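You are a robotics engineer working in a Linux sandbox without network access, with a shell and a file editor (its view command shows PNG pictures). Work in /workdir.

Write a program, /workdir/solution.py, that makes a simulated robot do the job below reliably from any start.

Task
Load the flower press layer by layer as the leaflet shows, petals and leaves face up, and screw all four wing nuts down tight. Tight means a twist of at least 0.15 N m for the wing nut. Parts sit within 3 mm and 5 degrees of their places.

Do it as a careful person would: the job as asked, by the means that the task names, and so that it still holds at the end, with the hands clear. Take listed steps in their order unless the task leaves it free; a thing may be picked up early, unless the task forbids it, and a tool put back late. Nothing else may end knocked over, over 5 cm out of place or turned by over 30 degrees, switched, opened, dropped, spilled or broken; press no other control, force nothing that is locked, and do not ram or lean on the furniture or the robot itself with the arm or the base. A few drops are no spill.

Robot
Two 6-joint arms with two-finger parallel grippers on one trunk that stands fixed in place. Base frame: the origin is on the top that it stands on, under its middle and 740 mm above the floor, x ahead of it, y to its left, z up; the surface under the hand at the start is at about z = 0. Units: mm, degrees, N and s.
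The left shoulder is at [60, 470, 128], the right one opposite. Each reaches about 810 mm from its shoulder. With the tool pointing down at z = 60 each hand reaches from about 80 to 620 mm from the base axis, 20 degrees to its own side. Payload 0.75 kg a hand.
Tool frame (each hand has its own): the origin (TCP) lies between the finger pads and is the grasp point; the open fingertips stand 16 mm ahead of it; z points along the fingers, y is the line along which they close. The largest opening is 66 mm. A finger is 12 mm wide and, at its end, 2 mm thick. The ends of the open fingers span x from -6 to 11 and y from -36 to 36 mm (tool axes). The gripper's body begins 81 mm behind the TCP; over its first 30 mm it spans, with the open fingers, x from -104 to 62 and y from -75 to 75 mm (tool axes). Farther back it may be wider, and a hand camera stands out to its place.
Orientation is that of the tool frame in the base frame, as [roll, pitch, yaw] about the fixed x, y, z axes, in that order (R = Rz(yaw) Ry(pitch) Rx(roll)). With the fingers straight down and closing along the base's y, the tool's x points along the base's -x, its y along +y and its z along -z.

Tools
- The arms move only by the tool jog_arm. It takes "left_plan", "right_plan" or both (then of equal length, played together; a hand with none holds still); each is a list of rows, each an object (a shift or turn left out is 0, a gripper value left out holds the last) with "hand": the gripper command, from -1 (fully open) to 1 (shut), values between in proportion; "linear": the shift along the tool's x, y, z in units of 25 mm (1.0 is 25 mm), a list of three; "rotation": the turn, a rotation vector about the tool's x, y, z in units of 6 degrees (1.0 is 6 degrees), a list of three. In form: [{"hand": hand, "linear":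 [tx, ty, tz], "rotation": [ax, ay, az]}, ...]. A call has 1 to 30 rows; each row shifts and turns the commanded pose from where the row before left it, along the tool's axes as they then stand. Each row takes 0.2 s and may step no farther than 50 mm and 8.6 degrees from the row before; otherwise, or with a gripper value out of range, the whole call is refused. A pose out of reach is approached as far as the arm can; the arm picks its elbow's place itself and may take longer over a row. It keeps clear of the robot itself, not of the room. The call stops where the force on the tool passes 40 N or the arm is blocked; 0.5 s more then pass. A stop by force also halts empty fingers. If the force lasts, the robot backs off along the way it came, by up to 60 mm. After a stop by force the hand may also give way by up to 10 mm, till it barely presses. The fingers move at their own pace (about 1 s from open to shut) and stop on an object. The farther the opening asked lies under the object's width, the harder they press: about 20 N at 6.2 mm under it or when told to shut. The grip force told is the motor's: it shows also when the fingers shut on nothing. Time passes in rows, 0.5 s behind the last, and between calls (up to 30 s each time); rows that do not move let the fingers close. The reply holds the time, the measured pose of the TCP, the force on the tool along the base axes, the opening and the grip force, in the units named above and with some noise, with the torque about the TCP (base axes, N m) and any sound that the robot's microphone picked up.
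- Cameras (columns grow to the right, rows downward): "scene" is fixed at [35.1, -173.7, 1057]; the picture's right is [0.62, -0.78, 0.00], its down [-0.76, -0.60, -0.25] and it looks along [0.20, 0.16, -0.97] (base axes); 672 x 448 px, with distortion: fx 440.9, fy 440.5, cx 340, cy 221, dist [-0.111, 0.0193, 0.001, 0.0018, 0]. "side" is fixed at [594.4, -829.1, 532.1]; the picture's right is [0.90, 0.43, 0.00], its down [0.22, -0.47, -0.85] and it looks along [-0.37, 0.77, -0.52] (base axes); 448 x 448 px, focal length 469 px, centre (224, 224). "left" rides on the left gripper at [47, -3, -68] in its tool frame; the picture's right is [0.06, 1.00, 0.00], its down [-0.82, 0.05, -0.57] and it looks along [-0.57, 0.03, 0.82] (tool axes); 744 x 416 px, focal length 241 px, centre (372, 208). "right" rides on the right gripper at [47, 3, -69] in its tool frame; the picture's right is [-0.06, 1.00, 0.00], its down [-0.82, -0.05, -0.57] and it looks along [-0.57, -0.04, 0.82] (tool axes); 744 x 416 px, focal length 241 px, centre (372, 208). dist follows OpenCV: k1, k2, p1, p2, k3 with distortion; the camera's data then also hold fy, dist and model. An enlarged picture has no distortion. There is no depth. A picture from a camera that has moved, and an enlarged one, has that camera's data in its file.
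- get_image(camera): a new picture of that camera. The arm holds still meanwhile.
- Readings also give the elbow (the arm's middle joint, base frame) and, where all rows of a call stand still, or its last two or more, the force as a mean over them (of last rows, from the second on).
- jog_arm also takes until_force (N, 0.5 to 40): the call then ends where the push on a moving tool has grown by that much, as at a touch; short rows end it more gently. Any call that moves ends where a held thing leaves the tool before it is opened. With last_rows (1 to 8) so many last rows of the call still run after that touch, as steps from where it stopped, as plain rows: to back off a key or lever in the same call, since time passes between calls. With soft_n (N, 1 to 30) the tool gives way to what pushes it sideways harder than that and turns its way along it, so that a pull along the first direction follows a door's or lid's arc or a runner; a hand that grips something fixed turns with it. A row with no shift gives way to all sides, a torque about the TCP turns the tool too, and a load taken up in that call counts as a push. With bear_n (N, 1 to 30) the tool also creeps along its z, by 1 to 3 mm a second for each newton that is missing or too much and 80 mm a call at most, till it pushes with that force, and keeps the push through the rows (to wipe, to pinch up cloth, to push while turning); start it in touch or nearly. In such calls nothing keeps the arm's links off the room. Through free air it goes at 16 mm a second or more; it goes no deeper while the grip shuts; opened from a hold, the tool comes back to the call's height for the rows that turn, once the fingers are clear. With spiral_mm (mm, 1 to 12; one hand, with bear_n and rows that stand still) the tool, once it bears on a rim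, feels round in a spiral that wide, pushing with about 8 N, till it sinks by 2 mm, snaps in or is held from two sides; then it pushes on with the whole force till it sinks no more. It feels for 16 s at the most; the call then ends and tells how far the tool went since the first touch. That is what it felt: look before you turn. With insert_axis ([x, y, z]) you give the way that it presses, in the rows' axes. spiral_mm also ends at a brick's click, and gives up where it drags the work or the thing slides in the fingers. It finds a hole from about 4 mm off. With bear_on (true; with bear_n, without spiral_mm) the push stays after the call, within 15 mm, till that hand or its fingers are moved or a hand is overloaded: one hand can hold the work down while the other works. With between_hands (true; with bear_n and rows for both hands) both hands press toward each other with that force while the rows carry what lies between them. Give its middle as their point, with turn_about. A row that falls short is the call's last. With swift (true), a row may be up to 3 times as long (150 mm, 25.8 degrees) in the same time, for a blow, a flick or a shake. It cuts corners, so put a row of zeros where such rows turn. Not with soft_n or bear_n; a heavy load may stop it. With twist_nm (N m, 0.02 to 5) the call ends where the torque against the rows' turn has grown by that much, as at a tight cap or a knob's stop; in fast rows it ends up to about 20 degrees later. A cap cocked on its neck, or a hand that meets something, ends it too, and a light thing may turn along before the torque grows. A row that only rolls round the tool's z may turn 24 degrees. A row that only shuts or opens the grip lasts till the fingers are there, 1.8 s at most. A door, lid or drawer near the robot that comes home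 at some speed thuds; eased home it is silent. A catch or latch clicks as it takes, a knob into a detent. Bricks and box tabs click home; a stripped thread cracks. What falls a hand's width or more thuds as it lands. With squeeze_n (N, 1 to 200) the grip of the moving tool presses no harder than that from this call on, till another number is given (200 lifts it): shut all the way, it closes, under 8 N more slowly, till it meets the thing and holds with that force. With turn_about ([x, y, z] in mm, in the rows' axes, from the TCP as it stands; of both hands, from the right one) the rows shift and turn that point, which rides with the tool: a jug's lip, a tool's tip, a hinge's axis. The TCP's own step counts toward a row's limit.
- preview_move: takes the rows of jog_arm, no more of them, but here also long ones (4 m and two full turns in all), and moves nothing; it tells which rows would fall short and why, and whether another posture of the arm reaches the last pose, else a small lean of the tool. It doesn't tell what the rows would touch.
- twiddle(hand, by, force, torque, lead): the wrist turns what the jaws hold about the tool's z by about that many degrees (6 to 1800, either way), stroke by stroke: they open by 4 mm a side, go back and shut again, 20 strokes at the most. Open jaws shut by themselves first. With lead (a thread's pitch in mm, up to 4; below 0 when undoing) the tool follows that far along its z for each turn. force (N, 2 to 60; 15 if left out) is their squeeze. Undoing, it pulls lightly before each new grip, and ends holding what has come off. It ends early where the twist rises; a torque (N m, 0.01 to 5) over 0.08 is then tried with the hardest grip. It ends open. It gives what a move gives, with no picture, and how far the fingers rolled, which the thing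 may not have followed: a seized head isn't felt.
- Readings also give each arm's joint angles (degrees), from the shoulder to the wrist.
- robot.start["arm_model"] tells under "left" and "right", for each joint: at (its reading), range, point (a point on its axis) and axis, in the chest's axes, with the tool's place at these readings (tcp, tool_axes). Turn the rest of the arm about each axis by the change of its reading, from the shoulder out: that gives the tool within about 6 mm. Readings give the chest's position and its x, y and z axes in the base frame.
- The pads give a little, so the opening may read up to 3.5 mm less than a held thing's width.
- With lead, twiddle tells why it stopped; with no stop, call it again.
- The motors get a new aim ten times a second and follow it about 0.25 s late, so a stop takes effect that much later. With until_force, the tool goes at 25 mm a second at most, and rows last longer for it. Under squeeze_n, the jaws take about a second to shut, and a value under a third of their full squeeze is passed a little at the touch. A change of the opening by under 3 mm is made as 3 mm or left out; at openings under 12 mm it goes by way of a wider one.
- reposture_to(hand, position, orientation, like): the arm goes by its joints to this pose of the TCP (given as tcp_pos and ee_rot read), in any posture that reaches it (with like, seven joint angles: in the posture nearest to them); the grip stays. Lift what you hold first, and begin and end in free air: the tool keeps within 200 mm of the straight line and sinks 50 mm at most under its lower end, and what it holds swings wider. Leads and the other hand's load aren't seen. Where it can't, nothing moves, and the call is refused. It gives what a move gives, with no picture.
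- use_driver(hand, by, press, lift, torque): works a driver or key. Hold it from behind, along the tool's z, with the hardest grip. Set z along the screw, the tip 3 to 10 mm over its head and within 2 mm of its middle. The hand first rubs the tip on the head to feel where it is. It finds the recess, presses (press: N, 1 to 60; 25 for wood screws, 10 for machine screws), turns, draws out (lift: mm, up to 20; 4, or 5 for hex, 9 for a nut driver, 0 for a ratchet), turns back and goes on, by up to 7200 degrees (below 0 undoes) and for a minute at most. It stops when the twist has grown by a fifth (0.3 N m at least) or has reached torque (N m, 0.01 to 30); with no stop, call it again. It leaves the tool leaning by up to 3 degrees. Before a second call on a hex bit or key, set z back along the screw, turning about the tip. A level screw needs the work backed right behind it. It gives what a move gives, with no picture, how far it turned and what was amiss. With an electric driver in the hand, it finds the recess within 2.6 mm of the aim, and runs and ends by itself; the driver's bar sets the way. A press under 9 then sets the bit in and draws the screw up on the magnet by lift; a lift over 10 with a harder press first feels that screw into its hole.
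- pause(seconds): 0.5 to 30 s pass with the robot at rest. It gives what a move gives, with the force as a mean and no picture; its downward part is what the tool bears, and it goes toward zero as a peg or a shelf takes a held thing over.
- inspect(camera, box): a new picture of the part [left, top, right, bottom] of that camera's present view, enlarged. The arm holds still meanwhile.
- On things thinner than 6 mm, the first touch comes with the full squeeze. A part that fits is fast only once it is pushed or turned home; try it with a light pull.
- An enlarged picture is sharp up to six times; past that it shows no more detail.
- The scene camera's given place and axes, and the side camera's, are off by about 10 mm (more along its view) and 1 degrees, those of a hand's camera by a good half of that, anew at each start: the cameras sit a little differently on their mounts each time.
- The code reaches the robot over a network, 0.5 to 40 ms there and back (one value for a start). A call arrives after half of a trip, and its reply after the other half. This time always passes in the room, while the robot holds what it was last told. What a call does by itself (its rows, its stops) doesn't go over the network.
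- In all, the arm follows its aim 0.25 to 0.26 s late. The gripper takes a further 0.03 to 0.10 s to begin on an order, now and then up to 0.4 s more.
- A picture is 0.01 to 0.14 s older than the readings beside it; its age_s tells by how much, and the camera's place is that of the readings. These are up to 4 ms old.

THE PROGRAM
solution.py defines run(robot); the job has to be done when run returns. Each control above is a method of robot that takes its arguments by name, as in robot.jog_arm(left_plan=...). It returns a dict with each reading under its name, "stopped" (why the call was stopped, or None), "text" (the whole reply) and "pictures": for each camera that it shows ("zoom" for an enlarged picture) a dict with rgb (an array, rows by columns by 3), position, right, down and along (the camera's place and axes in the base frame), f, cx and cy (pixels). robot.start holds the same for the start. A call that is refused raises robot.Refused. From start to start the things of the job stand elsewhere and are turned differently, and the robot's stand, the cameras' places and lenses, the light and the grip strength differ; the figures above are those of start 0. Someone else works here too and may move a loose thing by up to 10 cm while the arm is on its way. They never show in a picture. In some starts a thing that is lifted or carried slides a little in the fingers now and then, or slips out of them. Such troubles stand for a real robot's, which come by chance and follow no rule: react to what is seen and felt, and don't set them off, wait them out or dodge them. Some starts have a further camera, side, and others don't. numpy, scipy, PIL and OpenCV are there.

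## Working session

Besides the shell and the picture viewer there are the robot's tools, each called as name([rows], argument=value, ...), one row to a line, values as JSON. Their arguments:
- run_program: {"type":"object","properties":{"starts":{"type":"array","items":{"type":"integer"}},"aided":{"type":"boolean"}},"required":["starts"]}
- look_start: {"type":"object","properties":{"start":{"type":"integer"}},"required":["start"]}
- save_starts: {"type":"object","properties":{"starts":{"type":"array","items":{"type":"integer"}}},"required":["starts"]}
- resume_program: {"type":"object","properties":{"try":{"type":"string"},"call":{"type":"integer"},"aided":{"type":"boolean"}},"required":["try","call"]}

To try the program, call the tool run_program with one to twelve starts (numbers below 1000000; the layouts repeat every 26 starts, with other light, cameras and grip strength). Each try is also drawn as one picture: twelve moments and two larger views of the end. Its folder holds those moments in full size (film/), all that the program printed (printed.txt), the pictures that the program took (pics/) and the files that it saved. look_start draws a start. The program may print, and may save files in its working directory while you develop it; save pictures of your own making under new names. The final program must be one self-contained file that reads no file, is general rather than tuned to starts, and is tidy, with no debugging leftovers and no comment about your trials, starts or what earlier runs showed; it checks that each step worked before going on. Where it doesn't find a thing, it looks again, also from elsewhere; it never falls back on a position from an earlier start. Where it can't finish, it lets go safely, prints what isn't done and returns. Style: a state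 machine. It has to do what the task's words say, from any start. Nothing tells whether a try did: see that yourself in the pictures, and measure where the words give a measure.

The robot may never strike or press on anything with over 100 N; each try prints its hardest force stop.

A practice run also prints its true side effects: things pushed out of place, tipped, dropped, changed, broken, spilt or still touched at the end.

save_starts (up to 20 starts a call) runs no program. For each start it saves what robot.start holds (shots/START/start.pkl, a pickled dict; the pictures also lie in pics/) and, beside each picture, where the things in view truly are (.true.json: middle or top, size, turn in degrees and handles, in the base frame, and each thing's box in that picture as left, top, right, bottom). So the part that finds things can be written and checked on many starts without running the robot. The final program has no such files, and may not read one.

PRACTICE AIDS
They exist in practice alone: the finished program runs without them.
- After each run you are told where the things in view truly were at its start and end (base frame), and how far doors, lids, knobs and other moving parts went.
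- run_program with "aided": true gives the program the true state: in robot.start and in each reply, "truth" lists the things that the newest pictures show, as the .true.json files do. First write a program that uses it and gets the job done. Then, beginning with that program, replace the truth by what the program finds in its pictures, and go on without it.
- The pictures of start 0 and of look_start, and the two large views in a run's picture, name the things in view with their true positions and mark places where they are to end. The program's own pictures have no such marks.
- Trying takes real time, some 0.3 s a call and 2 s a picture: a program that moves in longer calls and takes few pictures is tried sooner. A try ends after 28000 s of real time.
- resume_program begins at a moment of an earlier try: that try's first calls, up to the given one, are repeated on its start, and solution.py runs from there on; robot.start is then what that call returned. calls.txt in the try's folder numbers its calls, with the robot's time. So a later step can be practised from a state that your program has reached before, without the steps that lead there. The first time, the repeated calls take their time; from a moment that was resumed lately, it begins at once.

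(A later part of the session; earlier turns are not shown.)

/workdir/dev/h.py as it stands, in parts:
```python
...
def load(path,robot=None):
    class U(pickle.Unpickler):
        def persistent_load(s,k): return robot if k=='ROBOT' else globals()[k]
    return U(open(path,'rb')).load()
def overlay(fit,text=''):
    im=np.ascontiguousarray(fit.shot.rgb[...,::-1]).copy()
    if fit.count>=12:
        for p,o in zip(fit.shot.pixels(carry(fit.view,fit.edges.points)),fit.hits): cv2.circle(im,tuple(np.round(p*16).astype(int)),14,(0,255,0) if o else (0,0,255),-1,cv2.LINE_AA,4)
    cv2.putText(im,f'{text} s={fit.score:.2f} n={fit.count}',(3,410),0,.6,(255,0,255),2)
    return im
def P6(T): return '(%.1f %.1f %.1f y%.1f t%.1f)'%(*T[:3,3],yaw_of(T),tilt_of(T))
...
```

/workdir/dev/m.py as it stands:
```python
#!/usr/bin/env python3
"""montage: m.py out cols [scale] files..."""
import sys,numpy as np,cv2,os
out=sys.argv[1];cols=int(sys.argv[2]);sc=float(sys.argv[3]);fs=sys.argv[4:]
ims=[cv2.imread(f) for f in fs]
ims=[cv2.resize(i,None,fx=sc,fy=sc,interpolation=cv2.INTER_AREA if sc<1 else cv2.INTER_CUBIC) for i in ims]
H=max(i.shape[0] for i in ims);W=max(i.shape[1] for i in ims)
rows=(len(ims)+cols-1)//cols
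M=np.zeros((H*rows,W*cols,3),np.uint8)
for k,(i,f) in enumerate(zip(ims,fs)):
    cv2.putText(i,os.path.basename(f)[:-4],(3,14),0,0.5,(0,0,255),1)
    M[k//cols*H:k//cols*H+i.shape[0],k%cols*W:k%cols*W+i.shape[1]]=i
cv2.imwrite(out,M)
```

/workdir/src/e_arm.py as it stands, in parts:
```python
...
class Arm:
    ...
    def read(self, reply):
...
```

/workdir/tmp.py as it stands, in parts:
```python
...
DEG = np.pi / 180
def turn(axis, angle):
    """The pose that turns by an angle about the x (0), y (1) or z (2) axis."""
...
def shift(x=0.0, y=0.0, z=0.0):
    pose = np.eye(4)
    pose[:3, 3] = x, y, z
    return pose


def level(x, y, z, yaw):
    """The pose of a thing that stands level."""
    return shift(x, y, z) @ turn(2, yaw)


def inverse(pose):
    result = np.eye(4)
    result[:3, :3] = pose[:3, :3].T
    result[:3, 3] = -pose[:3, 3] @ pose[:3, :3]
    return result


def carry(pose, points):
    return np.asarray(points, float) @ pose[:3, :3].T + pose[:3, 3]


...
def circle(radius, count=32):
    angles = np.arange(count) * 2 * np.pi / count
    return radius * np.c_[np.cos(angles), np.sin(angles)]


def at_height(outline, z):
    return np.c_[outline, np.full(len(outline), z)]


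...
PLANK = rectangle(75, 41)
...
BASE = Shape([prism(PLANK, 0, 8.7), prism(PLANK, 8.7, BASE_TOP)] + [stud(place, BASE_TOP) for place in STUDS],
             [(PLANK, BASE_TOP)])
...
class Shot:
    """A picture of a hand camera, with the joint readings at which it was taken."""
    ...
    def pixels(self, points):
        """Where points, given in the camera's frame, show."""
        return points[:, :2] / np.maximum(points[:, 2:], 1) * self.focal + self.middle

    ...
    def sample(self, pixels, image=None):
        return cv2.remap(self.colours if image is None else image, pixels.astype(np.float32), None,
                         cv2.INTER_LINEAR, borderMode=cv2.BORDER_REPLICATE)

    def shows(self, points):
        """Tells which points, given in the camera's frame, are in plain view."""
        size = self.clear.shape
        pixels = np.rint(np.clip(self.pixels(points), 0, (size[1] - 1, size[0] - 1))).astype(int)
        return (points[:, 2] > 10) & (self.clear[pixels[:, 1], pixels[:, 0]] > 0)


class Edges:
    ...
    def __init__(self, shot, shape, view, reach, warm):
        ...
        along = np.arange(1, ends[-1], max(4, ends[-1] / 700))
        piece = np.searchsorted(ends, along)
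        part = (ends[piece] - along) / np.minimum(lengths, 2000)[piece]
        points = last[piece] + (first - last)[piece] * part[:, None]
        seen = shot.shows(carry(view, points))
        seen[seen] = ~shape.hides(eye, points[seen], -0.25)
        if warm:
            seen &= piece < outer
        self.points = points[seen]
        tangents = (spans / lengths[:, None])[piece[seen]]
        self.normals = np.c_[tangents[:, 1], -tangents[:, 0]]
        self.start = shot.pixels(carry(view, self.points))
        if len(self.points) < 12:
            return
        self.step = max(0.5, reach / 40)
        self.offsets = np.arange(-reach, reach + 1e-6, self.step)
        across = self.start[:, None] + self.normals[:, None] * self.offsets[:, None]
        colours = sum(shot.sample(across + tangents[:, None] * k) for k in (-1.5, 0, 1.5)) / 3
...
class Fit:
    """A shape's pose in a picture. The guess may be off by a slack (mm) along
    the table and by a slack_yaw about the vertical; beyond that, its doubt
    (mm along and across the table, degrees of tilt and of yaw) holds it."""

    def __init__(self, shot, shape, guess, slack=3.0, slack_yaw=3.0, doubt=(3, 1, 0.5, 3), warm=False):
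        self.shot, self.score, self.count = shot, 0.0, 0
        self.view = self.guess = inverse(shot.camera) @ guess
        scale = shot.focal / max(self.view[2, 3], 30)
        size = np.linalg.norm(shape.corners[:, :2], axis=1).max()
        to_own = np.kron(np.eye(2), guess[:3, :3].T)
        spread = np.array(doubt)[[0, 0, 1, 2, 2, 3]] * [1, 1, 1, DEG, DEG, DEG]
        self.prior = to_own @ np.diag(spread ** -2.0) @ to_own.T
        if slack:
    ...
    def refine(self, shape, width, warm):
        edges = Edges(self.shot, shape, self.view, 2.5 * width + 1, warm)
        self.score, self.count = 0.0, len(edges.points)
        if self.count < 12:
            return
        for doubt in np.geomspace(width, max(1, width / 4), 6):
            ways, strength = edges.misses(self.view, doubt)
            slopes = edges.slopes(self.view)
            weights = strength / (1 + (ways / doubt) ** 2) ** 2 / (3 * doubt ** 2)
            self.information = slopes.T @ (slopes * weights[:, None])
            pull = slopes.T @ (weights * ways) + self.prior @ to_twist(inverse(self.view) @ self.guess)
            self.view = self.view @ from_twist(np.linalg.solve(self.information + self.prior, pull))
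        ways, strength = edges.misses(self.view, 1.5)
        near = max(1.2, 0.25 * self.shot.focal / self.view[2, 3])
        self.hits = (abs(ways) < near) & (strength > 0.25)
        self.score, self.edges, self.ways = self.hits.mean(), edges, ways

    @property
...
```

run_program(starts=[0,1,3,5,8,22], aided=true)

```text
start 0: the program crashed; ended at 19 s after 15 calls; force stops 0; side effects: none; picture: runs/024_start0/film.png
truly, at the start (base frame, mm): press base middle [299.0, -99.0, 37.0], turned -4.0 degrees; press card middle [181.0, 56.0, 18.0], turned 9.0 degrees; blotter middle [338.0, 177.0, 17.0], turned 9.0 degrees; press card middle [165.0, 144.0, 18.0], turned 11.0 degrees; blotter middle [305.0, 354.0, 17.0], turned 12.0 degrees; press card middle [148.0, 233.0, 18.0], turned 12.0 degrees; blotter middle [354.0, 88.0, 17.0], turned 12.0 degrees; press card middle [132.0, 321.0, 18.0], turned 9.0 degrees; press pad middle [321.0, 265.0, 19.0], turned 11.0 degrees; top board middle [465.0, -259.0, 19.0], turned -82.0 degrees; collar middle [464.0, -47.0, 5.0], turned -123.0 degrees; collar middle [186.0, -185.0, 5.0], turned -80.0 degrees; collar middle [292.0, -318.0, 5.0], turned -16.0 degrees; collar middle [274.0, -276.0, 5.0], turned -7.0 degrees; wing nut middle [129.0, -61.0, 7.0], turned 88.0 degrees; wing nut middle [191.0, -244.0, 7.0], turned -99.0 degrees
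truly, at the end (base frame, mm): press base middle [299.0, -99.0, 37.0], turned -4.0 degrees; press card middle [181.0, 56.0, 18.0], turned 9.0 degrees; blotter middle [338.0, 177.0, 17.0], turned 9.0 degrees; press card middle [165.0, 144.0, 18.0], turned 11.0 degrees; blotter middle [305.0, 354.0, 17.0], turned 12.0 degrees; press card middle [148.0, 233.0, 18.0], turned 12.0 degrees; blotter middle [354.0, 88.0, 17.0], turned 12.0 degrees; press card middle [132.0, 321.0, 18.0], turned 9.0 degrees; press pad middle [321.0, 265.0, 19.0], turned 11.0 degrees; top board middle [465.0, -259.0, 19.0], turned -82.0 degrees; collar middle [464.0, -47.0, 5.0], turned -123.0 degrees; collar middle [186.0, -185.0, 5.0], turned -80.0 degrees; collar middle [292.0, -318.0, 5.0], turned -16.0 degrees; collar middle [274.0, -276.0, 5.0], turned -7.0 degrees; wing nut middle [129.0, -61.0, 7.0], turned 88.0 degrees; wing nut middle [191.0, -244.0, 7.0], turned -99.0 degrees
   [15] jog_arm stopped: stopped in row 9 (left hand): the arm was blocked (upper arm on something outside); the commanded pose is now the measured one
Traceback (most recent call last):
  File "solution.py", line 776, in run
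    a.travel(best_view(a,(*p,0),400),200)
    ~~~~~~~~^^^^^^^^^^^^^^^^^^^^^^^^^^^^^
  File "solution.py", line 625, in travel
    self.swing(joints, rest=2)
    ~~~~~~~~~~^^^^^^^^^^^^^^^^
  File "solution.py", line 613, in swing
    self.play(list(aims) + [end] * (rest if np.allclose(end, target) else 0))
    ~~~~~~~~~^^^^^^^^^^^^^^^^^^^^^^^^^^^^^^^^^^^^^^^^^^^^^^^^^^^^^^^^^^^^^^^^
  File "solution.py", line 570, in play
    raise Trouble(stopped)
<run_path>.Trouble: stopped in row 9 (left hand): the arm was blocked (upper arm on something outside); the commanded pose is now the measured one

start 1: the program crashed; ended at 20 s after 15 calls; force stops 0; side effects: none; picture: runs/024_start1/film.png
truly, at the start (base frame, mm): press base middle [395.0, -29.0, 37.0], turned 19.0 degrees; press card middle [262.0, 114.0, 18.0], turned 1.0 degrees; blotter middle [434.0, 212.0, 17.0], turned 1.0 degrees; press card middle [258.0, 204.0, 18.0], turned 3.0 degrees; blotter middle [426.0, 392.0, 17.0], turned 4.0 degrees; press card middle [254.0, 293.0, 18.0], turned 4.0 degrees; blotter middle [438.0, 122.0, 17.0], turned 4.0 degrees; press card middle [250.0, 383.0, 18.0], turned 1.0 degrees; press pad middle [430.0, 302.0, 19.0], turned 3.0 degrees; top board middle [453.0, -173.0, 19.0], turned -6.0 degrees; collar middle [196.0, -58.0, 5.0], turned 78.0 degrees; collar middle [225.0, -109.0, 5.0], turned 68.0 degrees; collar middle [334.0, -150.0, 5.0], turned 116.0 degrees; collar middle [200.0, -364.0, 5.0], turned -113.0 degrees; wing nut middle [178.0, -125.0, 7.0], turned -161.0 degrees; wing nut middle [335.0, -209.0, 7.0], turned -30.0 degrees
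truly, at the end (base frame, mm): press base middle [395.0, -29.0, 37.0], turned 19.0 degrees; press card middle [262.0, 114.0, 18.0], turned 1.0 degrees; blotter middle [434.0, 212.0, 17.0], turned 1.0 degrees; press card middle [258.0, 204.0, 18.0], turned 3.0 degrees; blotter middle [426.0, 392.0, 17.0], turned 4.0 degrees; press card middle [254.0, 293.0, 18.0], turned 4.0 degrees; blotter middle [438.0, 122.0, 17.0], turned 4.0 degrees; press card middle [250.0, 383.0, 18.0], turned 1.0 degrees; press pad middle [430.0, 302.0, 19.0], turned 3.0 degrees; top board middle [453.0, -173.0, 19.0], turned -6.0 degrees; collar middle [196.0, -58.0, 5.0], turned 78.0 degrees; collar middle [225.0, -109.0, 5.0], turned 68.0 degrees; collar middle [334.0, -150.0, 5.0], turned 116.0 degrees; collar middle [200.0, -364.0, 5.0], turned -113.0 degrees; wing nut middle [178.0, -125.0, 7.0], turned -161.0 degrees; wing nut middle [335.0, -209.0, 7.0], turned -30.0 degrees
   [15] jog_arm stopped: stopped in row 8 (left hand): the arm was blocked (upper arm on something outside); the commanded pose is now the measured one
Traceback (most recent call last):
  File "solution.py", line 776, in run
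    a.travel(best_view(a,(*p,0),400),200)
    ~~~~~~~~^^^^^^^^^^^^^^^^^^^^^^^^^^^^^
  File "solution.py", line 625, in travel
    self.swing(joints, rest=2)
    ~~~~~~~~~~^^^^^^^^^^^^^^^^
  File "solution.py", line 613, in swing
    self.play(list(aims) + [end] * (rest if np.allclose(end, target) else 0))
    ~~~~~~~~~^^^^^^^^^^^^^^^^^^^^^^^^^^^^^^^^^^^^^^^^^^^^^^^^^^^^^^^^^^^^^^^^
  File "solution.py", line 570, in play
    raise Trouble(stopped)
<run_path>.Trouble: stopped in row 8 (left hand): the arm was blocked (upper arm on something outside); the commanded pose is now the measured one

start 3: the program crashed; ended at 18 s after 15 calls; force stops 0; side effects: none; picture: runs/024_start3/film.png
truly, at the start (base frame, mm): press base middle [374.0, -107.0, 37.0], turned 107.0 degrees; press card middle [187.0, 94.0, 18.0], turned -10.0 degrees; blotter middle [374.0, 157.0, 17.0], turned -10.0 degrees; press card middle [200.0, 183.0, 18.0], turned -9.0 degrees; blotter middle [401.0, 335.0, 17.0], turned -7.0 degrees; press card middle [213.0, 272.0, 18.0], turned -7.0 degrees; blotter middle [361.0, 68.0, 17.0], turned -7.0 degrees; press card middle [227.0, 361.0, 18.0], turned -10.0 degrees; press pad middle [388.0, 246.0, 19.0], turned -9.0 degrees; top board middle [453.0, -347.0, 19.0], turned 162.0 degrees; collar middle [488.0, -90.0, 5.0], turned 101.0 degrees; collar middle [276.0, -132.0, 5.0], turned -32.0 degrees; collar middle [167.0, -192.0, 5.0], turned 78.0 degrees; collar middle [148.0, -149.0, 5.0], turned 5.0 degrees; wing nut middle [213.0, -257.0, 7.0], turned 65.0 degrees; wing nut middle [261.0, -193.0, 7.0], turned 161.0 degrees
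truly, at the end (base frame, mm): press base middle [374.0, -107.0, 37.0], turned 107.0 degrees; press card middle [187.0, 94.0, 18.0], turned -10.0 degrees; blotter middle [374.0, 157.0, 17.0], turned -10.0 degrees; press card middle [200.0, 183.0, 18.0], turned -9.0 degrees; blotter middle [401.0, 335.0, 17.0], turned -7.0 degrees; press card middle [213.0, 272.0, 18.0], turned -7.0 degrees; blotter middle [361.0, 68.0, 17.0], turned -7.0 degrees; press card middle [227.0, 361.0, 18.0], turned -10.0 degrees; press pad middle [388.0, 246.0, 19.0], turned -9.0 degrees; top board middle [453.0, -347.0, 19.0], turned 162.0 degrees; collar middle [488.0, -90.0, 5.0], turned 101.0 degrees; collar middle [276.0, -132.0, 5.0], turned -32.0 degrees; collar middle [167.0, -192.0, 5.0], turned 78.0 degrees; collar middle [148.0, -149.0, 5.0], turned 5.0 degrees; wing nut middle [213.0, -257.0, 7.0], turned 65.0 degrees; wing nut middle [261.0, -193.0, 7.0], turned 161.0 degrees
   [15] jog_arm stopped: stopped in row 9 (left hand): the arm was blocked (upper arm on something outside); the commanded pose is now the measured one
Traceback (most recent call last):
  File "solution.py", line 776, in run
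    a.travel(best_view(a,(*p,0),400),200)
    ~~~~~~~~^^^^^^^^^^^^^^^^^^^^^^^^^^^^^
  File "solution.py", line 625, in travel
    self.swing(joints, rest=2)
    ~~~~~~~~~~^^^^^^^^^^^^^^^^
  File "solution.py", line 613, in swing
    self.play(list(aims) + [end] * (rest if np.allclose(end, target) else 0))
    ~~~~~~~~~^^^^^^^^^^^^^^^^^^^^^^^^^^^^^^^^^^^^^^^^^^^^^^^^^^^^^^^^^^^^^^^^
  File "solution.py", line 570, in play
    raise Trouble(stopped)
<run_path>.Trouble: stopped in row 9 (left hand): the arm was blocked (upper arm on something outside); the commanded pose is now the measured one

start 5: the program ran to its end; ended at 140 s after 102 calls; force stops 0; side effects: none; picture: runs/024_start5/film.png
truly, at the start (base frame, mm): press base middle [443.0, -244.0, 37.0], turned 3.0 degrees; press card middle [193.0, 207.0, 18.0], turned -16.0 degrees; blotter middle [386.0, 249.0, 17.0], turned -16.0 degrees; press card middle [216.0, 294.0, 18.0], turned -15.0 degrees; blotter middle [432.0, 423.0, 17.0], turned -13.0 degrees; press card middle [239.0, 381.0, 18.0], turned -13.0 degrees; blotter middle [363.0, 162.0, 17.0], turned -13.0 degrees; press card middle [262.0, 468.0, 18.0], turned -16.0 degrees; press pad middle [409.0, 336.0, 19.0], turned -15.0 degrees; top board middle [429.0, -409.0, 19.0], turned -156.0 degrees; collar middle [417.0, -157.0, 5.0], turned -44.0 degrees; collar middle [274.0, 35.0, 5.0], turned -128.0 degrees; collar middle [350.0, 2.0, 5.0], turned -132.0 degrees; collar middle [293.0, -238.0, 5.0], turned 154.0 degrees; wing nut middle [415.0, -94.0, 7.0], turned 150.0 degrees; wing nut middle [273.0, -196.0, 7.0], turned -178.0 degrees
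truly, at the end (base frame, mm): press base middle [443.0, -244.0, 37.0], turned 3.0 degrees; press card middle [193.0, 207.0, 18.0], turned -16.0 degrees; blotter middle [386.0, 249.0, 17.0], turned -16.0 degrees; press card middle [216.0, 294.0, 18.0], turned -15.0 degrees; blotter middle [432.0, 423.0, 17.0], turned -13.0 degrees; press card middle [239.0, 381.0, 18.0], turned -13.0 degrees; blotter middle [363.0, 162.0, 17.0], turned -13.0 degrees; press card middle [262.0, 468.0, 18.0], turned -16.0 degrees; press pad middle [409.0, 336.0, 19.0], turned -15.0 degrees; top board middle [429.0, -409.0, 19.0], turned -156.0 degrees; collar middle [417.0, -157.0, 5.0], turned -44.0 degrees; collar middle [274.0, 35.0, 5.0], turned -128.0 degrees; collar middle [350.0, 2.0, 5.0], turned -132.0 degrees; collar middle [293.0, -238.0, 5.0], turned 154.0 degrees; wing nut middle [415.0, -94.0, 7.0], turned 150.0 degrees; wing nut middle [244.0, -215.0, 7.0], turned -59.0 degrees
[1.0, 1.0, 0.83, 0.95, 0.61, 0.6, 0.5, 0.48, 0.48] [  0.  52. 156.  61.]
sq3 lean0 fl0 roll0 7 at[0.8 1.  0.5] gap32.7 | 0.9 r1 t91 z9.7 | 1.0 r-9 t91 z9.4 | 1.0 r-11 t90 z9.5 | 1.0 r-11 t91 z9.5 | 1.0 r-12 t89 z9.5 | 1.0 r-12 t90 z9.5 ok 10
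sq3 lean-30 fl0 roll0 -12 at[-1.2 -0.8  2. ] gap45.6 | 1.0 r-13 t92 z13.3 | 0.6 r-13 t97 z12.8 | 0.0 r-13 t97 z11.1 | 0.0 r-12 t98 z11.1 | 0.0 r-13 t97 z11.1 | 0.0 r-14 t97 z11.1 ok 9
not seen 0.3150684931506849

start 8: the program crashed; ended at 19 s after 15 calls; force stops 0; side effects: none; picture: runs/024_start8/film.png
truly, at the start (base frame, mm): press base middle [286.0, -48.0, 37.0], turned -14.0 degrees; press card middle [259.0, 142.0, 18.0], turned 0.0 degrees; blotter middle [432.0, 237.0, 17.0], turned 0.0 degrees; press card middle [256.0, 232.0, 18.0], turned 2.0 degrees; blotter middle [427.0, 417.0, 17.0], turned 3.0 degrees; press card middle [253.0, 322.0, 18.0], turned 3.0 degrees; blotter middle [435.0, 147.0, 17.0], turned 3.0 degrees; press card middle [251.0, 412.0, 18.0], turned 0.0 degrees; press pad middle [429.0, 327.0, 19.0], turned 2.0 degrees; top board middle [541.0, -328.0, 19.0], turned 137.0 degrees; collar middle [479.0, 22.0, 5.0], turned -23.0 degrees; collar middle [396.0, -289.0, 5.0], turned -84.0 degrees; collar middle [244.0, -176.0, 5.0], turned 137.0 degrees; collar middle [367.0, -250.0, 5.0], turned 50.0 degrees; wing nut middle [303.0, -144.0, 7.0], turned 99.0 degrees; wing nut middle [277.0, -239.0, 7.0], turned 60.0 degrees
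truly, at the end (base frame, mm): press base middle [286.0, -48.0, 37.0], turned -14.0 degrees; press card middle [259.0, 142.0, 18.0], turned 0.0 degrees; blotter middle [432.0, 237.0, 17.0], turned 0.0 degrees; press card middle [256.0, 232.0, 18.0], turned 2.0 degrees; blotter middle [427.0, 417.0, 17.0], turned 3.0 degrees; press card middle [253.0, 322.0, 18.0], turned 3.0 degrees; blotter middle [435.0, 147.0, 17.0], turned 3.0 degrees; press card middle [251.0, 412.0, 18.0], turned 0.0 degrees; press pad middle [429.0, 327.0, 19.0], turned 2.0 degrees; top board middle [541.0, -328.0, 19.0], turned 137.0 degrees; collar middle [479.0, 22.0, 5.0], turned -23.0 degrees; collar middle [396.0, -289.0, 5.0], turned -84.0 degrees; collar middle [244.0, -176.0, 5.0], turned 137.0 degrees; collar middle [367.0, -250.0, 5.0], turned 50.0 degrees; wing nut middle [303.0, -144.0, 7.0], turned 99.0 degrees; wing nut middle [277.0, -239.0, 7.0], turned 60.0 degrees
   [15] jog_arm stopped: stopped in row 9 (left hand): the arm was blocked (upper arm on something outside); the commanded pose is now the measured one
Traceback (most recent call last):
  File "solution.py", line 776, in run
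    a.travel(best_view(a,(*p,0),400),200)
    ~~~~~~~~^^^^^^^^^^^^^^^^^^^^^^^^^^^^^
  File "solution.py", line 625, in travel
    self.swing(joints, rest=2)
    ~~~~~~~~~~^^^^^^^^^^^^^^^^
  File "solution.py", line 613, in swing
    self.play(list(aims) + [end] * (rest if np.allclose(end, target) else 0))
    ~~~~~~~~~^^^^^^^^^^^^^^^^^^^^^^^^^^^^^^^^^^^^^^^^^^^^^^^^^^^^^^^^^^^^^^^^
  File "solution.py", line 570, in play
    raise Trouble(stopped)
<run_path>.Trouble: stopped in row 9 (left hand): the arm was blocked (upper arm on something outside); the commanded pose is now the measured one

start 22: the program crashed; ended at 18 s after 15 calls; force stops 0; side effects: none; picture: runs/024_start22/film.png
truly, at the start (base frame, mm): press base middle [315.0, -135.0, 37.0], turned 98.0 degrees; press card middle [184.0, 19.0, 18.0], turned -7.0 degrees; blotter middle [368.0, 93.0, 17.0], turned -7.0 degrees; press card middle [192.0, 108.0, 18.0], turned -5.0 degrees; blotter middle [384.0, 272.0, 17.0], turned -4.0 degrees; press card middle [201.0, 198.0, 18.0], turned -4.0 degrees; blotter middle [360.0, 3.0, 17.0], turned -4.0 degrees; press card middle [209.0, 288.0, 18.0], turned -7.0 degrees; press pad middle [376.0, 182.0, 19.0], turned -5.0 degrees; top board middle [400.0, -334.0, 19.0], turned 109.0 degrees; collar middle [410.0, -75.0, 5.0], turned 53.0 degrees; collar middle [282.0, -439.0, 5.0], turned 118.0 degrees; collar middle [284.0, -301.0, 5.0], turned 148.0 degrees; collar middle [441.0, -165.0, 5.0], turned -4.0 degrees; wing nut middle [179.0, -80.0, 7.0], turned -156.0 degrees; wing nut middle [154.0, -215.0, 7.0], turned 166.0 degrees
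truly, at the end (base frame, mm): press base middle [315.0, -135.0, 37.0], turned 98.0 degrees; press card middle [184.0, 19.0, 18.0], turned -7.0 degrees; blotter middle [368.0, 93.0, 17.0], turned -7.0 degrees; press card middle [192.0, 108.0, 18.0], turned -5.0 degrees; blotter middle [384.0, 272.0, 17.0], turned -4.0 degrees; press card middle [201.0, 198.0, 18.0], turned -4.0 degrees; blotter middle [360.0, 3.0, 17.0], turned -4.0 degrees; press card middle [209.0, 288.0, 18.0], turned -7.0 degrees; press pad middle [376.0, 182.0, 19.0], turned -5.0 degrees; top board middle [400.0, -334.0, 19.0], turned 109.0 degrees; collar middle [410.0, -75.0, 5.0], turned 53.0 degrees; collar middle [282.0, -439.0, 5.0], turned 118.0 degrees; collar middle [284.0, -301.0, 5.0], turned 148.0 degrees; collar middle [441.0, -165.0, 5.0], turned -4.0 degrees; wing nut middle [179.0, -80.0, 7.0], turned -156.0 degrees; wing nut middle [154.0, -215.0, 7.0], turned 166.0 degrees
   [15] jog_arm stopped: stopped in row 9 (left hand): the arm was blocked (upper arm on something outside); the commanded pose is now the measured one
Traceback (most recent call last):
  File "solution.py", line 776, in run
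    a.travel(best_view(a,(*p,0),400),200)
    ~~~~~~~~^^^^^^^^^^^^^^^^^^^^^^^^^^^^^
  File "solution.py", line 625, in travel
    self.swing(joints, rest=2)
    ~~~~~~~~~~^^^^^^^^^^^^^^^^
  File "solution.py", line 613, in swing
    self.play(list(aims) + [end] * (rest if np.allclose(end, target) else 0))
    ~~~~~~~~~^^^^^^^^^^^^^^^^^^^^^^^^^^^^^^^^^^^^^^^^^^^^^^^^^^^^^^^^^^^^^^^^
  File "solution.py", line 570, in play
    raise Trouble(stopped)
<run_path>.Trouble: stopped in row 9 (left hand): the arm was blocked (upper arm on something outside); the commanded pose is now the measured one
```

```bash
cd /workdir; cat > dev/f7.py <<'E'
d=load(glob.glob('runs/024_start5/data_*.pkl')[0])
ims=[]
for f in d['base']:
    s=f.shot; s.colours=np.log(cv2.GaussianBlur(s.rgb.astype(np.float32),(0,0),.8)+12); f.refine(BASE,2,False); ims.append(overlay(f)); print(s.joints,P6(f.pose))
for k,im in enumerate(ims[:6]): cv2.imwrite(f'v/t{k}.png',im)
for t in d['truth']: print(t['name'],t['centre'],t['size'],t['yaw'],t['tilt'],t['foot_top_z'])
E
cat src/[a-e]_*.py dev/h.py dev/f7.py > tmp.py; python3 tmp.py; python3 dev/m.py v/a.png 3 0.6 v/t[0-5].png $(for s in 0 1 3 5 8 22; do ls runs/024_start$s/film/* | tail -1; done)
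```

```text
[ 39.24  -0.5  101.5  -13.67  64.67  43.13] (439.4 -247.6 4.6 y6.0 t5.1)
[  6.1    2.34 105.43  31.29  69.61 -95.75] (427.9 -230.8 1.1 y4.6 t0.7)
[ 57.76  24.05  75.21 -34.01  95.18 120.23] (420.6 -239.9 3.7 y8.2 t3.7)
[ 57.79  24.08  75.16 -34.03  95.19 120.32] (426.3 -239.2 3.8 y8.2 t3.7)
[ 57.76  24.11  75.09 -34.04  95.2  120.27] (427.9 -239.6 -1.1 y8.7 t1.2)
[ 57.77  24.12  75.12 -34.17  95.14 120.29] (427.8 -239.1 0.0 y8.7 t1.2)
[ 57.74  24.16  74.99 -34.07  95.2  120.31] (427.2 -239.0 -0.1 y8.6 t1.0)
press base [443.0, -244.0, 37.0] [152.0, 84.0, 73.0] 3.0 0 [0.0, 73.0]
press card [193.0, 207.0, 18.0] [146.0, 60.0, 3.0] -16.0 0 [16.0, 19.0]
blotter [386.0, 249.0, 17.0] [146.0, 60.0, 2.0] -16.0 0 [16.0, 18.0]
press card [216.0, 294.0, 18.0] [146.0, 60.0, 3.0] -15.0 0 [16.0, 19.0]
blotter [432.0, 423.0, 17.0] [146.0, 60.0, 2.0] -13.0 0 [16.0, 18.0]
press card [239.0, 381.0, 18.0] [146.0, 60.0, 3.0] -13.0 0 [16.0, 19.0]
blotter [363.0, 162.0, 17.0] [146.0, 60.0, 2.0] -13.0 0 [16.0, 18.0]
press card [262.0, 468.0, 18.0] [146.0, 60.0, 3.0] -16.0 0 [16.0, 19.0]
press pad [409.0, 336.0, 19.0] [146.0, 60.0, 5.0] -15.0 0 [16.0, 21.0]
top board [429.0, -409.0, 19.0] [150.0, 82.0, 38.0] -156.0 0 [0.0, 38.0]
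collar [417.0, -157.0, 5.0] [18.0, 18.0, 9.0] -44.0 0 [0.0, 9.0]
collar [274.0, 35.0, 5.0] [18.0, 18.0, 9.0] -128.0 0 [0.0, 9.0]
collar [350.0, 2.0, 5.0] [18.0, 18.0, 9.0] -132.0 0 [0.0, 9.0]
collar [293.0, -238.0, 5.0] [18.0, 18.0, 9.0] 154.0 0 [0.0, 9.0]
wing nut [415.0, -94.0, 7.0] [33.0, 14.0, 19.0] 150.0 90 [0.0, 14.0]
wing nut [273.0, -196.0, 7.0] [33.0, 14.0, 19.0] -178.0 90 [0.0, 14.0]
```

View /workdir/v/a.png

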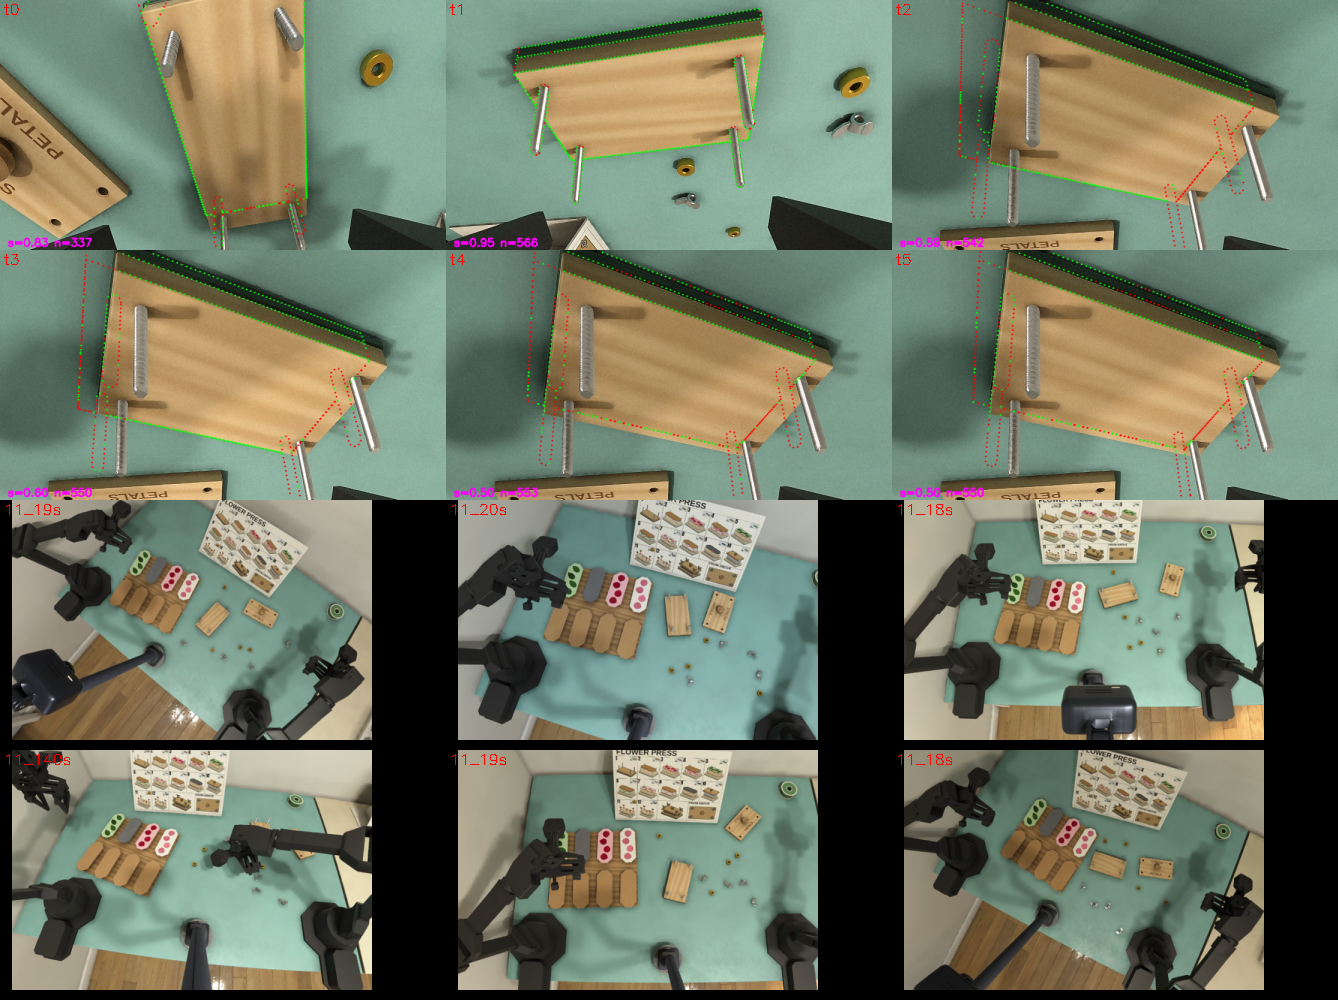

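```bash
cd /workdir; python3 - <<'E'
s=open('src/c_shot.py').read()
s=s.replace('''        self.points = points[seen]
''','''        self.points, self.loops = points[seen], np.repeat(np.arange(len(loops)), list(map(len, loops)))[piece[seen]]
''')
s=s.replace('''    the table and by a slack_yaw about the vertical; beyond that, its doubt
    (mm along and across the table, degrees of tilt and of yaw) holds it."""
''','''    the table and by a slack_yaw about the vertical; beyond that, its doubt
    (mm along and across the table, degrees of tilt and of yaw) holds it. The
    score is the share of the edges found, in the direction where it is least."""
''')
s=s.replace('''        self.score, self.edges, self.ways = self.hits.mean(), edges, ways
''','''        weights = (edges.normals @ circle(1, 16)[:8].T) ** 2
        self.score, self.edges = (self.hits @ weights / (weights.sum(0) + 1)).min(), edges

    def share(self, loops):
        """The share of the edges found on some of the shape's solids."""
        return self.hits[np.isin(self.edges.loops, loops)].sum() / (np.isin(self.edges.loops, loops).sum() + 1)
''')
s=s.replace('''    def shows(self, points):''','''    def top_view(self, corner, size, cell, z):
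        """The colours on a level grid, and which of its cells are in plain view."""
        cells = np.indices(size).reshape(2, -1).T
        points = carry(inverse(self.camera), at_height(corner + cells * cell, z))
        return self.sample(self.pixels(points).reshape(*size, 2)), self.shows(points).reshape(size)

    def shows(self, points):''')
open('src/c_shot.py','w').write(s)
E
cat > src/f_find.py <<'E'


# ---------------------------------------------------------------------------
# Finding things in a picture
# ---------------------------------------------------------------------------
def outline_points(outline, pitch):
    """Points along a convex outline about the origin, with their outward normals."""
    outline = outline[np.argsort(np.arctan2(outline[:, 1], outline[:, 0]))]
    points, normals = [], []
    for first, last in zip(outline, np.roll(outline, -1, axis=0)):
        length = np.linalg.norm(last - first)
        count = max(1, round(length / pitch))
        points += [first + (last - first) * (k + 0.5) / count for k in range(count)]
        normals += [np.arctan2(first[0] - last[0], last[1] - first[1]) / DEG] * count
    return np.array(points), np.array(normals)


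def hunt(shot, outline, z, blur, warm, count):
    """The likeliest level poses of an outline at a height, anywhere in a picture.
    With warm, only edges count that are warmer in colour on their inside."""
    cell, size, border, step = 2.5, 320, 36, 5
    rays = shot.camera[:3, :3] @ np.r_[(np.flip(shot.clear.shape) / 2 - shot.middle) / shot.focal, 1]
    corner = (shot.camera[:3, 3] + rays * (z - shot.camera[2, 3]) / min(rays[2], -0.3))[:2] - size * cell / 2
    colours, seen = shot.top_view(corner, (size, size), cell, z)
    seen = cv2.erode(seen.astype(np.float32), np.ones((3, 3)))
    slopes = np.gradient(cv2.GaussianBlur(colours, (0, 0), 0.6), axis=(0, 1))
    if warm:
        slopes = [slope[..., 1:2] - slope[..., :1] for slope in slopes]
    width = 2 * round(blur / cell) + 1
    edges = []
    for c, s in circle(1, 360 // step).astype(np.float32):
        across, along = c * slopes[0] + s * slopes[1], c * slopes[1] - s * slopes[0]
        strength = np.maximum(across[..., 0], 0) if warm else np.linalg.norm(across, axis=2)
        strength = np.maximum(strength - 1.5 * np.linalg.norm(along, axis=2), 0) * seen
        strength = cv2.dilate(strength / (strength + 0.04), np.ones((width, width)))
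        edges.append(cv2.blur(strength, (width, width)) * seen)
    points, normals = outline_points(outline, 9)
    inner = size - 2 * border
    yaws = np.arange(0, 180, step)
    scores = np.zeros((len(yaws), inner, inner), np.float32)
    for score, yaw in zip(scores, yaws):
        cells = np.rint(points @ turn(2, yaw)[:2, :2].T / cell).astype(int) + border
        for (i, j), normal in zip(cells, normals):
            score += edges[round((normal + yaw) / step) % len(edges)][i:i + inner, j:j + inner]
    best, poses = scores.max(0) / len(points), []
    while len(poses) < count and best.max() > 0.25:
        i, j = np.unravel_index(best.argmax(), best.shape)
        poses.append(level(*(corner + (np.array([i, j]) + border) * cell), 0, yaws[scores[:, i, j].argmax()]))
        cv2.circle(best, (int(j), int(i)), round(40 / cell), 0, -1)
    return poses


def fit_base_roughly(shot, guess):
    """Fits the bare base in a picture whose camera may be off by several degrees."""
    best = None
    for z, x in itertools.product((0, -14, 14), (0, -8, 8)):
        fit = Fit(shot, BASE, guess @ shift(x, 0, z), 10, 5, (20, 10, 4, 8), warm=True)
        fit = Fit(shot, BASE, fit.pose, 4, 2, (20, 10, 4, 8))
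        fit.score = fit.score and min(fit.score, fit.share(range(2, 6)) + 0.1)
        if best is None or fit.score > best.score:
            best = fit
        if best.score > 0.85:
            break
    return best
E
cat > dev/f8.py <<'E'
rng=np.random.default_rng(0)
def revive(s):
    if isinstance(s,dict):
        d=s; s=Shot.__new__(Shot); s.__dict__.update(d)
    s.colours=np.log(cv2.GaussianBlur(s.rgb.astype(np.float32),(0,0),.8)+12); return s
d=load(glob.glob('runs/024_start5/data_*.pkl')[0]); d9=pickle.load(open('runs/016_start9/data.pkl','rb'))
S=[revive(f.shot) for f in d['base'][:3]]+[revive(s) for s in d['survey'][4:]]+[revive(f['shot']) for f in d9['base'][::3]]
ims=[]
for s in S:
    t=time.time(); c=hunt(s,PLANK,15,7,True,3); t1=time.time()-t
    fs=[fit_base_roughly(s,p) for p in c]
    print(round(t1,2),round(time.time()-t,2),[(P6(p),P6(f.pose),round(f.score,2)) for p,f in zip(c,fs)])
    if fs: ims.append(overlay(max(fs,key=lambda f:f.score)))
for k,im in enumerate(ims): cv2.imwrite(f'v/t{k:02d}.png',im)
E
rm v/t*.png; cat src/[a-f]_*.py dev/h.py dev/f8.py > tmp.py; python3 tmp.py; python3 dev/m.py v/a.png 4 0.45 v/t??.png
```

```text
0.08 1.29 [('(471.8 -243.8 0.0 y5.0 t0.0)', '(457.2 -245.9 5.7 y6.0 t5.1)', np.float64(0.94)), ('(511.8 -241.3 0.0 y5.0 t0.0)', '(483.2 -244.1 3.0 y4.2 t3.1)', np.float64(0.29)), ('(429.3 -248.8 0.0 y5.0 t0.0)', '(454.9 -246.0 6.0 y5.9 t6.7)', np.float64(0.78))]
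0.08 1.5 [('(428.3 -225.5 0.0 y5.0 t0.0)', '(427.9 -230.7 1.1 y4.6 t0.7)', np.float64(0.93)), ('(388.3 -203.0 0.0 y95.0 t0.0)', '(391.9 -200.6 2.8 y94.5 t0.6)', np.float64(0.33)), ('(468.3 -223.0 0.0 y5.0 t0.0)', '(465.1 -228.5 1.5 y4.8 t1.1)', np.float64(0.15))]
0.08 1.1 [('(446.2 -243.7 0.0 y10.0 t0.0)', '(437.7 -236.2 5.1 y7.9 t3.1)', np.float64(0.9)), ('(416.2 -273.7 0.0 y105.0 t0.0)', '(411.9 -290.3 -12.9 y98.1 t3.2)', np.float64(0.38)), ('(438.7 -396.2 0.0 y35.0 t0.0)', '(452.9 -417.5 -3.0 y28.6 t9.4)', np.float64(0.46))]
0.08 1.82 [('(116.0 -457.1 0.0 y175.0 t0.0)', '(120.7 -451.7 -17.3 y-179.5 t1.5)', np.float64(0.6)), ('(148.5 -432.1 0.0 y135.0 t0.0)', '(147.4 -429.6 -0.4 y135.4 t1.6)', np.float64(0.44)), ('(148.5 -487.1 0.0 y90.0 t0.0)', '(146.6 -490.1 -0.0 y90.3 t1.0)', np.float64(0.54))]
0.08 0.8 [('(446.2 -435.0 0.0 y30.0 t0.0)', '(454.4 -440.5 -7.9 y24.1 t8.0)', np.float64(0.65)), ('(406.2 -457.5 0.0 y25.0 t0.0)', '(404.2 -457.0 1.7 y23.2 t5.5)', np.float64(0.23)), ('(453.7 -270.0 0.0 y5.0 t0.0)', '(462.7 -271.9 -0.6 y3.0 t5.5)', np.float64(0.96))]
0.08 1.08 [('(441.0 -435.5 0.0 y25.0 t0.0)', '(442.8 -436.5 -7.7 y24.3 t4.0)', np.float64(0.8)), ('(456.0 -273.0 0.0 y5.0 t0.0)', '(456.6 -271.6 -11.9 y3.1 t5.4)', np.float64(0.97)), ('(478.5 -420.5 0.0 y25.0 t0.0)', '(500.0 -410.7 -8.1 y24.2 t4.3)', np.float64(0.3))]
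0.07 0.93 [('(475.5 -252.7 0.0 y5.0 t0.0)', '(468.3 -249.4 14.2 y3.4 t4.9)', np.float64(0.87)), ('(515.5 -255.2 0.0 y0.0 t0.0)', '(498.0 -253.1 -19.5 y1.9 t5.3)', np.float64(0.52)), ('(470.5 -415.2 0.0 y20.0 t0.0)', '(466.3 -423.8 -3.4 y24.1 t6.9)', np.float64(0.41))]
0.07 0.97 [('(470.5 -247.5 0.0 y5.0 t0.0)', '(469.0 -244.0 21.5 y3.4 t5.9)', np.float64(0.86)), ('(435.5 -222.5 0.0 y95.0 t0.0)', '(442.8 -218.3 -1.0 y92.9 t5.7)', np.float64(0.57)), ('(400.5 -255.0 0.0 y5.0 t0.0)', '(395.7 -248.2 16.9 y2.2 t3.3)', np.float64(0.26))]
0.07 0.07 []
0.08 1.1 [('(389.4 169.1 0.0 y165.0 t0.0)', '(392.1 181.3 8.7 y166.9 t4.7)', np.float64(0.47)), ('(224.4 206.6 0.0 y170.0 t0.0)', '(226.7 206.2 17.5 y165.8 t4.1)', np.float64(0.69)), ('(349.4 179.1 0.0 y165.0 t0.0)', '(362.2 171.4 27.8 y168.2 t3.0)', np.float64(0.53))]
0.08 1.25 [('(415.4 177.7 0.0 y80.0 t0.0)', '(409.5 181.7 18.0 y78.1 t3.4)', np.float64(0.43)), ('(372.9 150.2 0.0 y165.0 t0.0)', '(359.4 168.8 1.4 y168.6 t3.5)', np.float64(0.49)), ('(645.4 10.2 0.0 y95.0 t0.0)', '(658.0 13.9 -14.4 y93.2 t2.5)', np.float64(0.6))]
0.08 1.37 [('(277.1 -64.3 0.0 y85.0 t0.0)', '(269.2 -64.3 3.3 y83.1 t2.3)', np.float64(0.95)), ('(277.1 -21.8 0.0 y85.0 t0.0)', '(276.7 -25.8 -2.7 y83.8 t3.2)', np.float64(0.21)), ('(317.1 -29.3 0.0 y175.0 t0.0)', '(307.2 -34.5 1.4 y173.1 t2.4)', np.float64(0.36))]
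0.08 1.05 [('(267.8 -45.0 0.0 y85.0 t0.0)', '(269.2 -44.3 0.3 y86.5 t0.1)', np.float64(0.97)), ('(272.8 -5.0 0.0 y85.0 t0.0)', '(271.5 -3.7 0.6 y86.6 t0.7)', np.float64(0.17)), ('(265.3 -85.0 0.0 y85.0 t0.0)', '(266.5 -86.2 0.7 y86.6 t0.7)', np.float64(0.11))]
0.07 0.87 [('(268.1 -38.2 0.0 y85.0 t0.0)', '(268.7 -43.8 0.1 y86.5 t0.2)', np.float64(0.89)), ('(273.1 1.8 0.0 y85.0 t0.0)', '(271.5 -0.0 0.4 y86.6 t0.6)', np.float64(0.05)), ('(265.6 -78.2 0.0 y85.0 t0.0)', '(267.6 -65.4 0.1 y86.5 t0.8)', np.float64(0.07))]
0.08 1.65 [('(280.0 -31.6 0.0 y85.0 t0.0)', '(279.7 -40.6 -0.2 y87.5 t0.5)', np.float64(0.8)), ('(282.5 8.4 0.0 y85.0 t0.0)', '(280.9 -10.5 -0.8 y87.5 t0.9)', np.float64(0.29)), ('(245.0 90.9 0.0 y5.0 t0.0)', '(253.8 95.0 9.9 y9.0 t2.3)', np.float64(0.41))]
0.08 2.06 [('(277.7 -32.4 0.0 y85.0 t0.0)', '(273.7 -39.3 -0.6 y86.9 t0.2)', np.float64(0.83)), ('(280.2 7.6 0.0 y85.0 t0.0)', '(290.4 -19.8 -18.5 y87.1 t9.0)', np.float64(0.24)), ('(307.7 -64.9 0.0 y0.0 t0.0)', '(306.1 -74.9 3.0 y-2.6 t3.1)', np.float64(0.28))]
```

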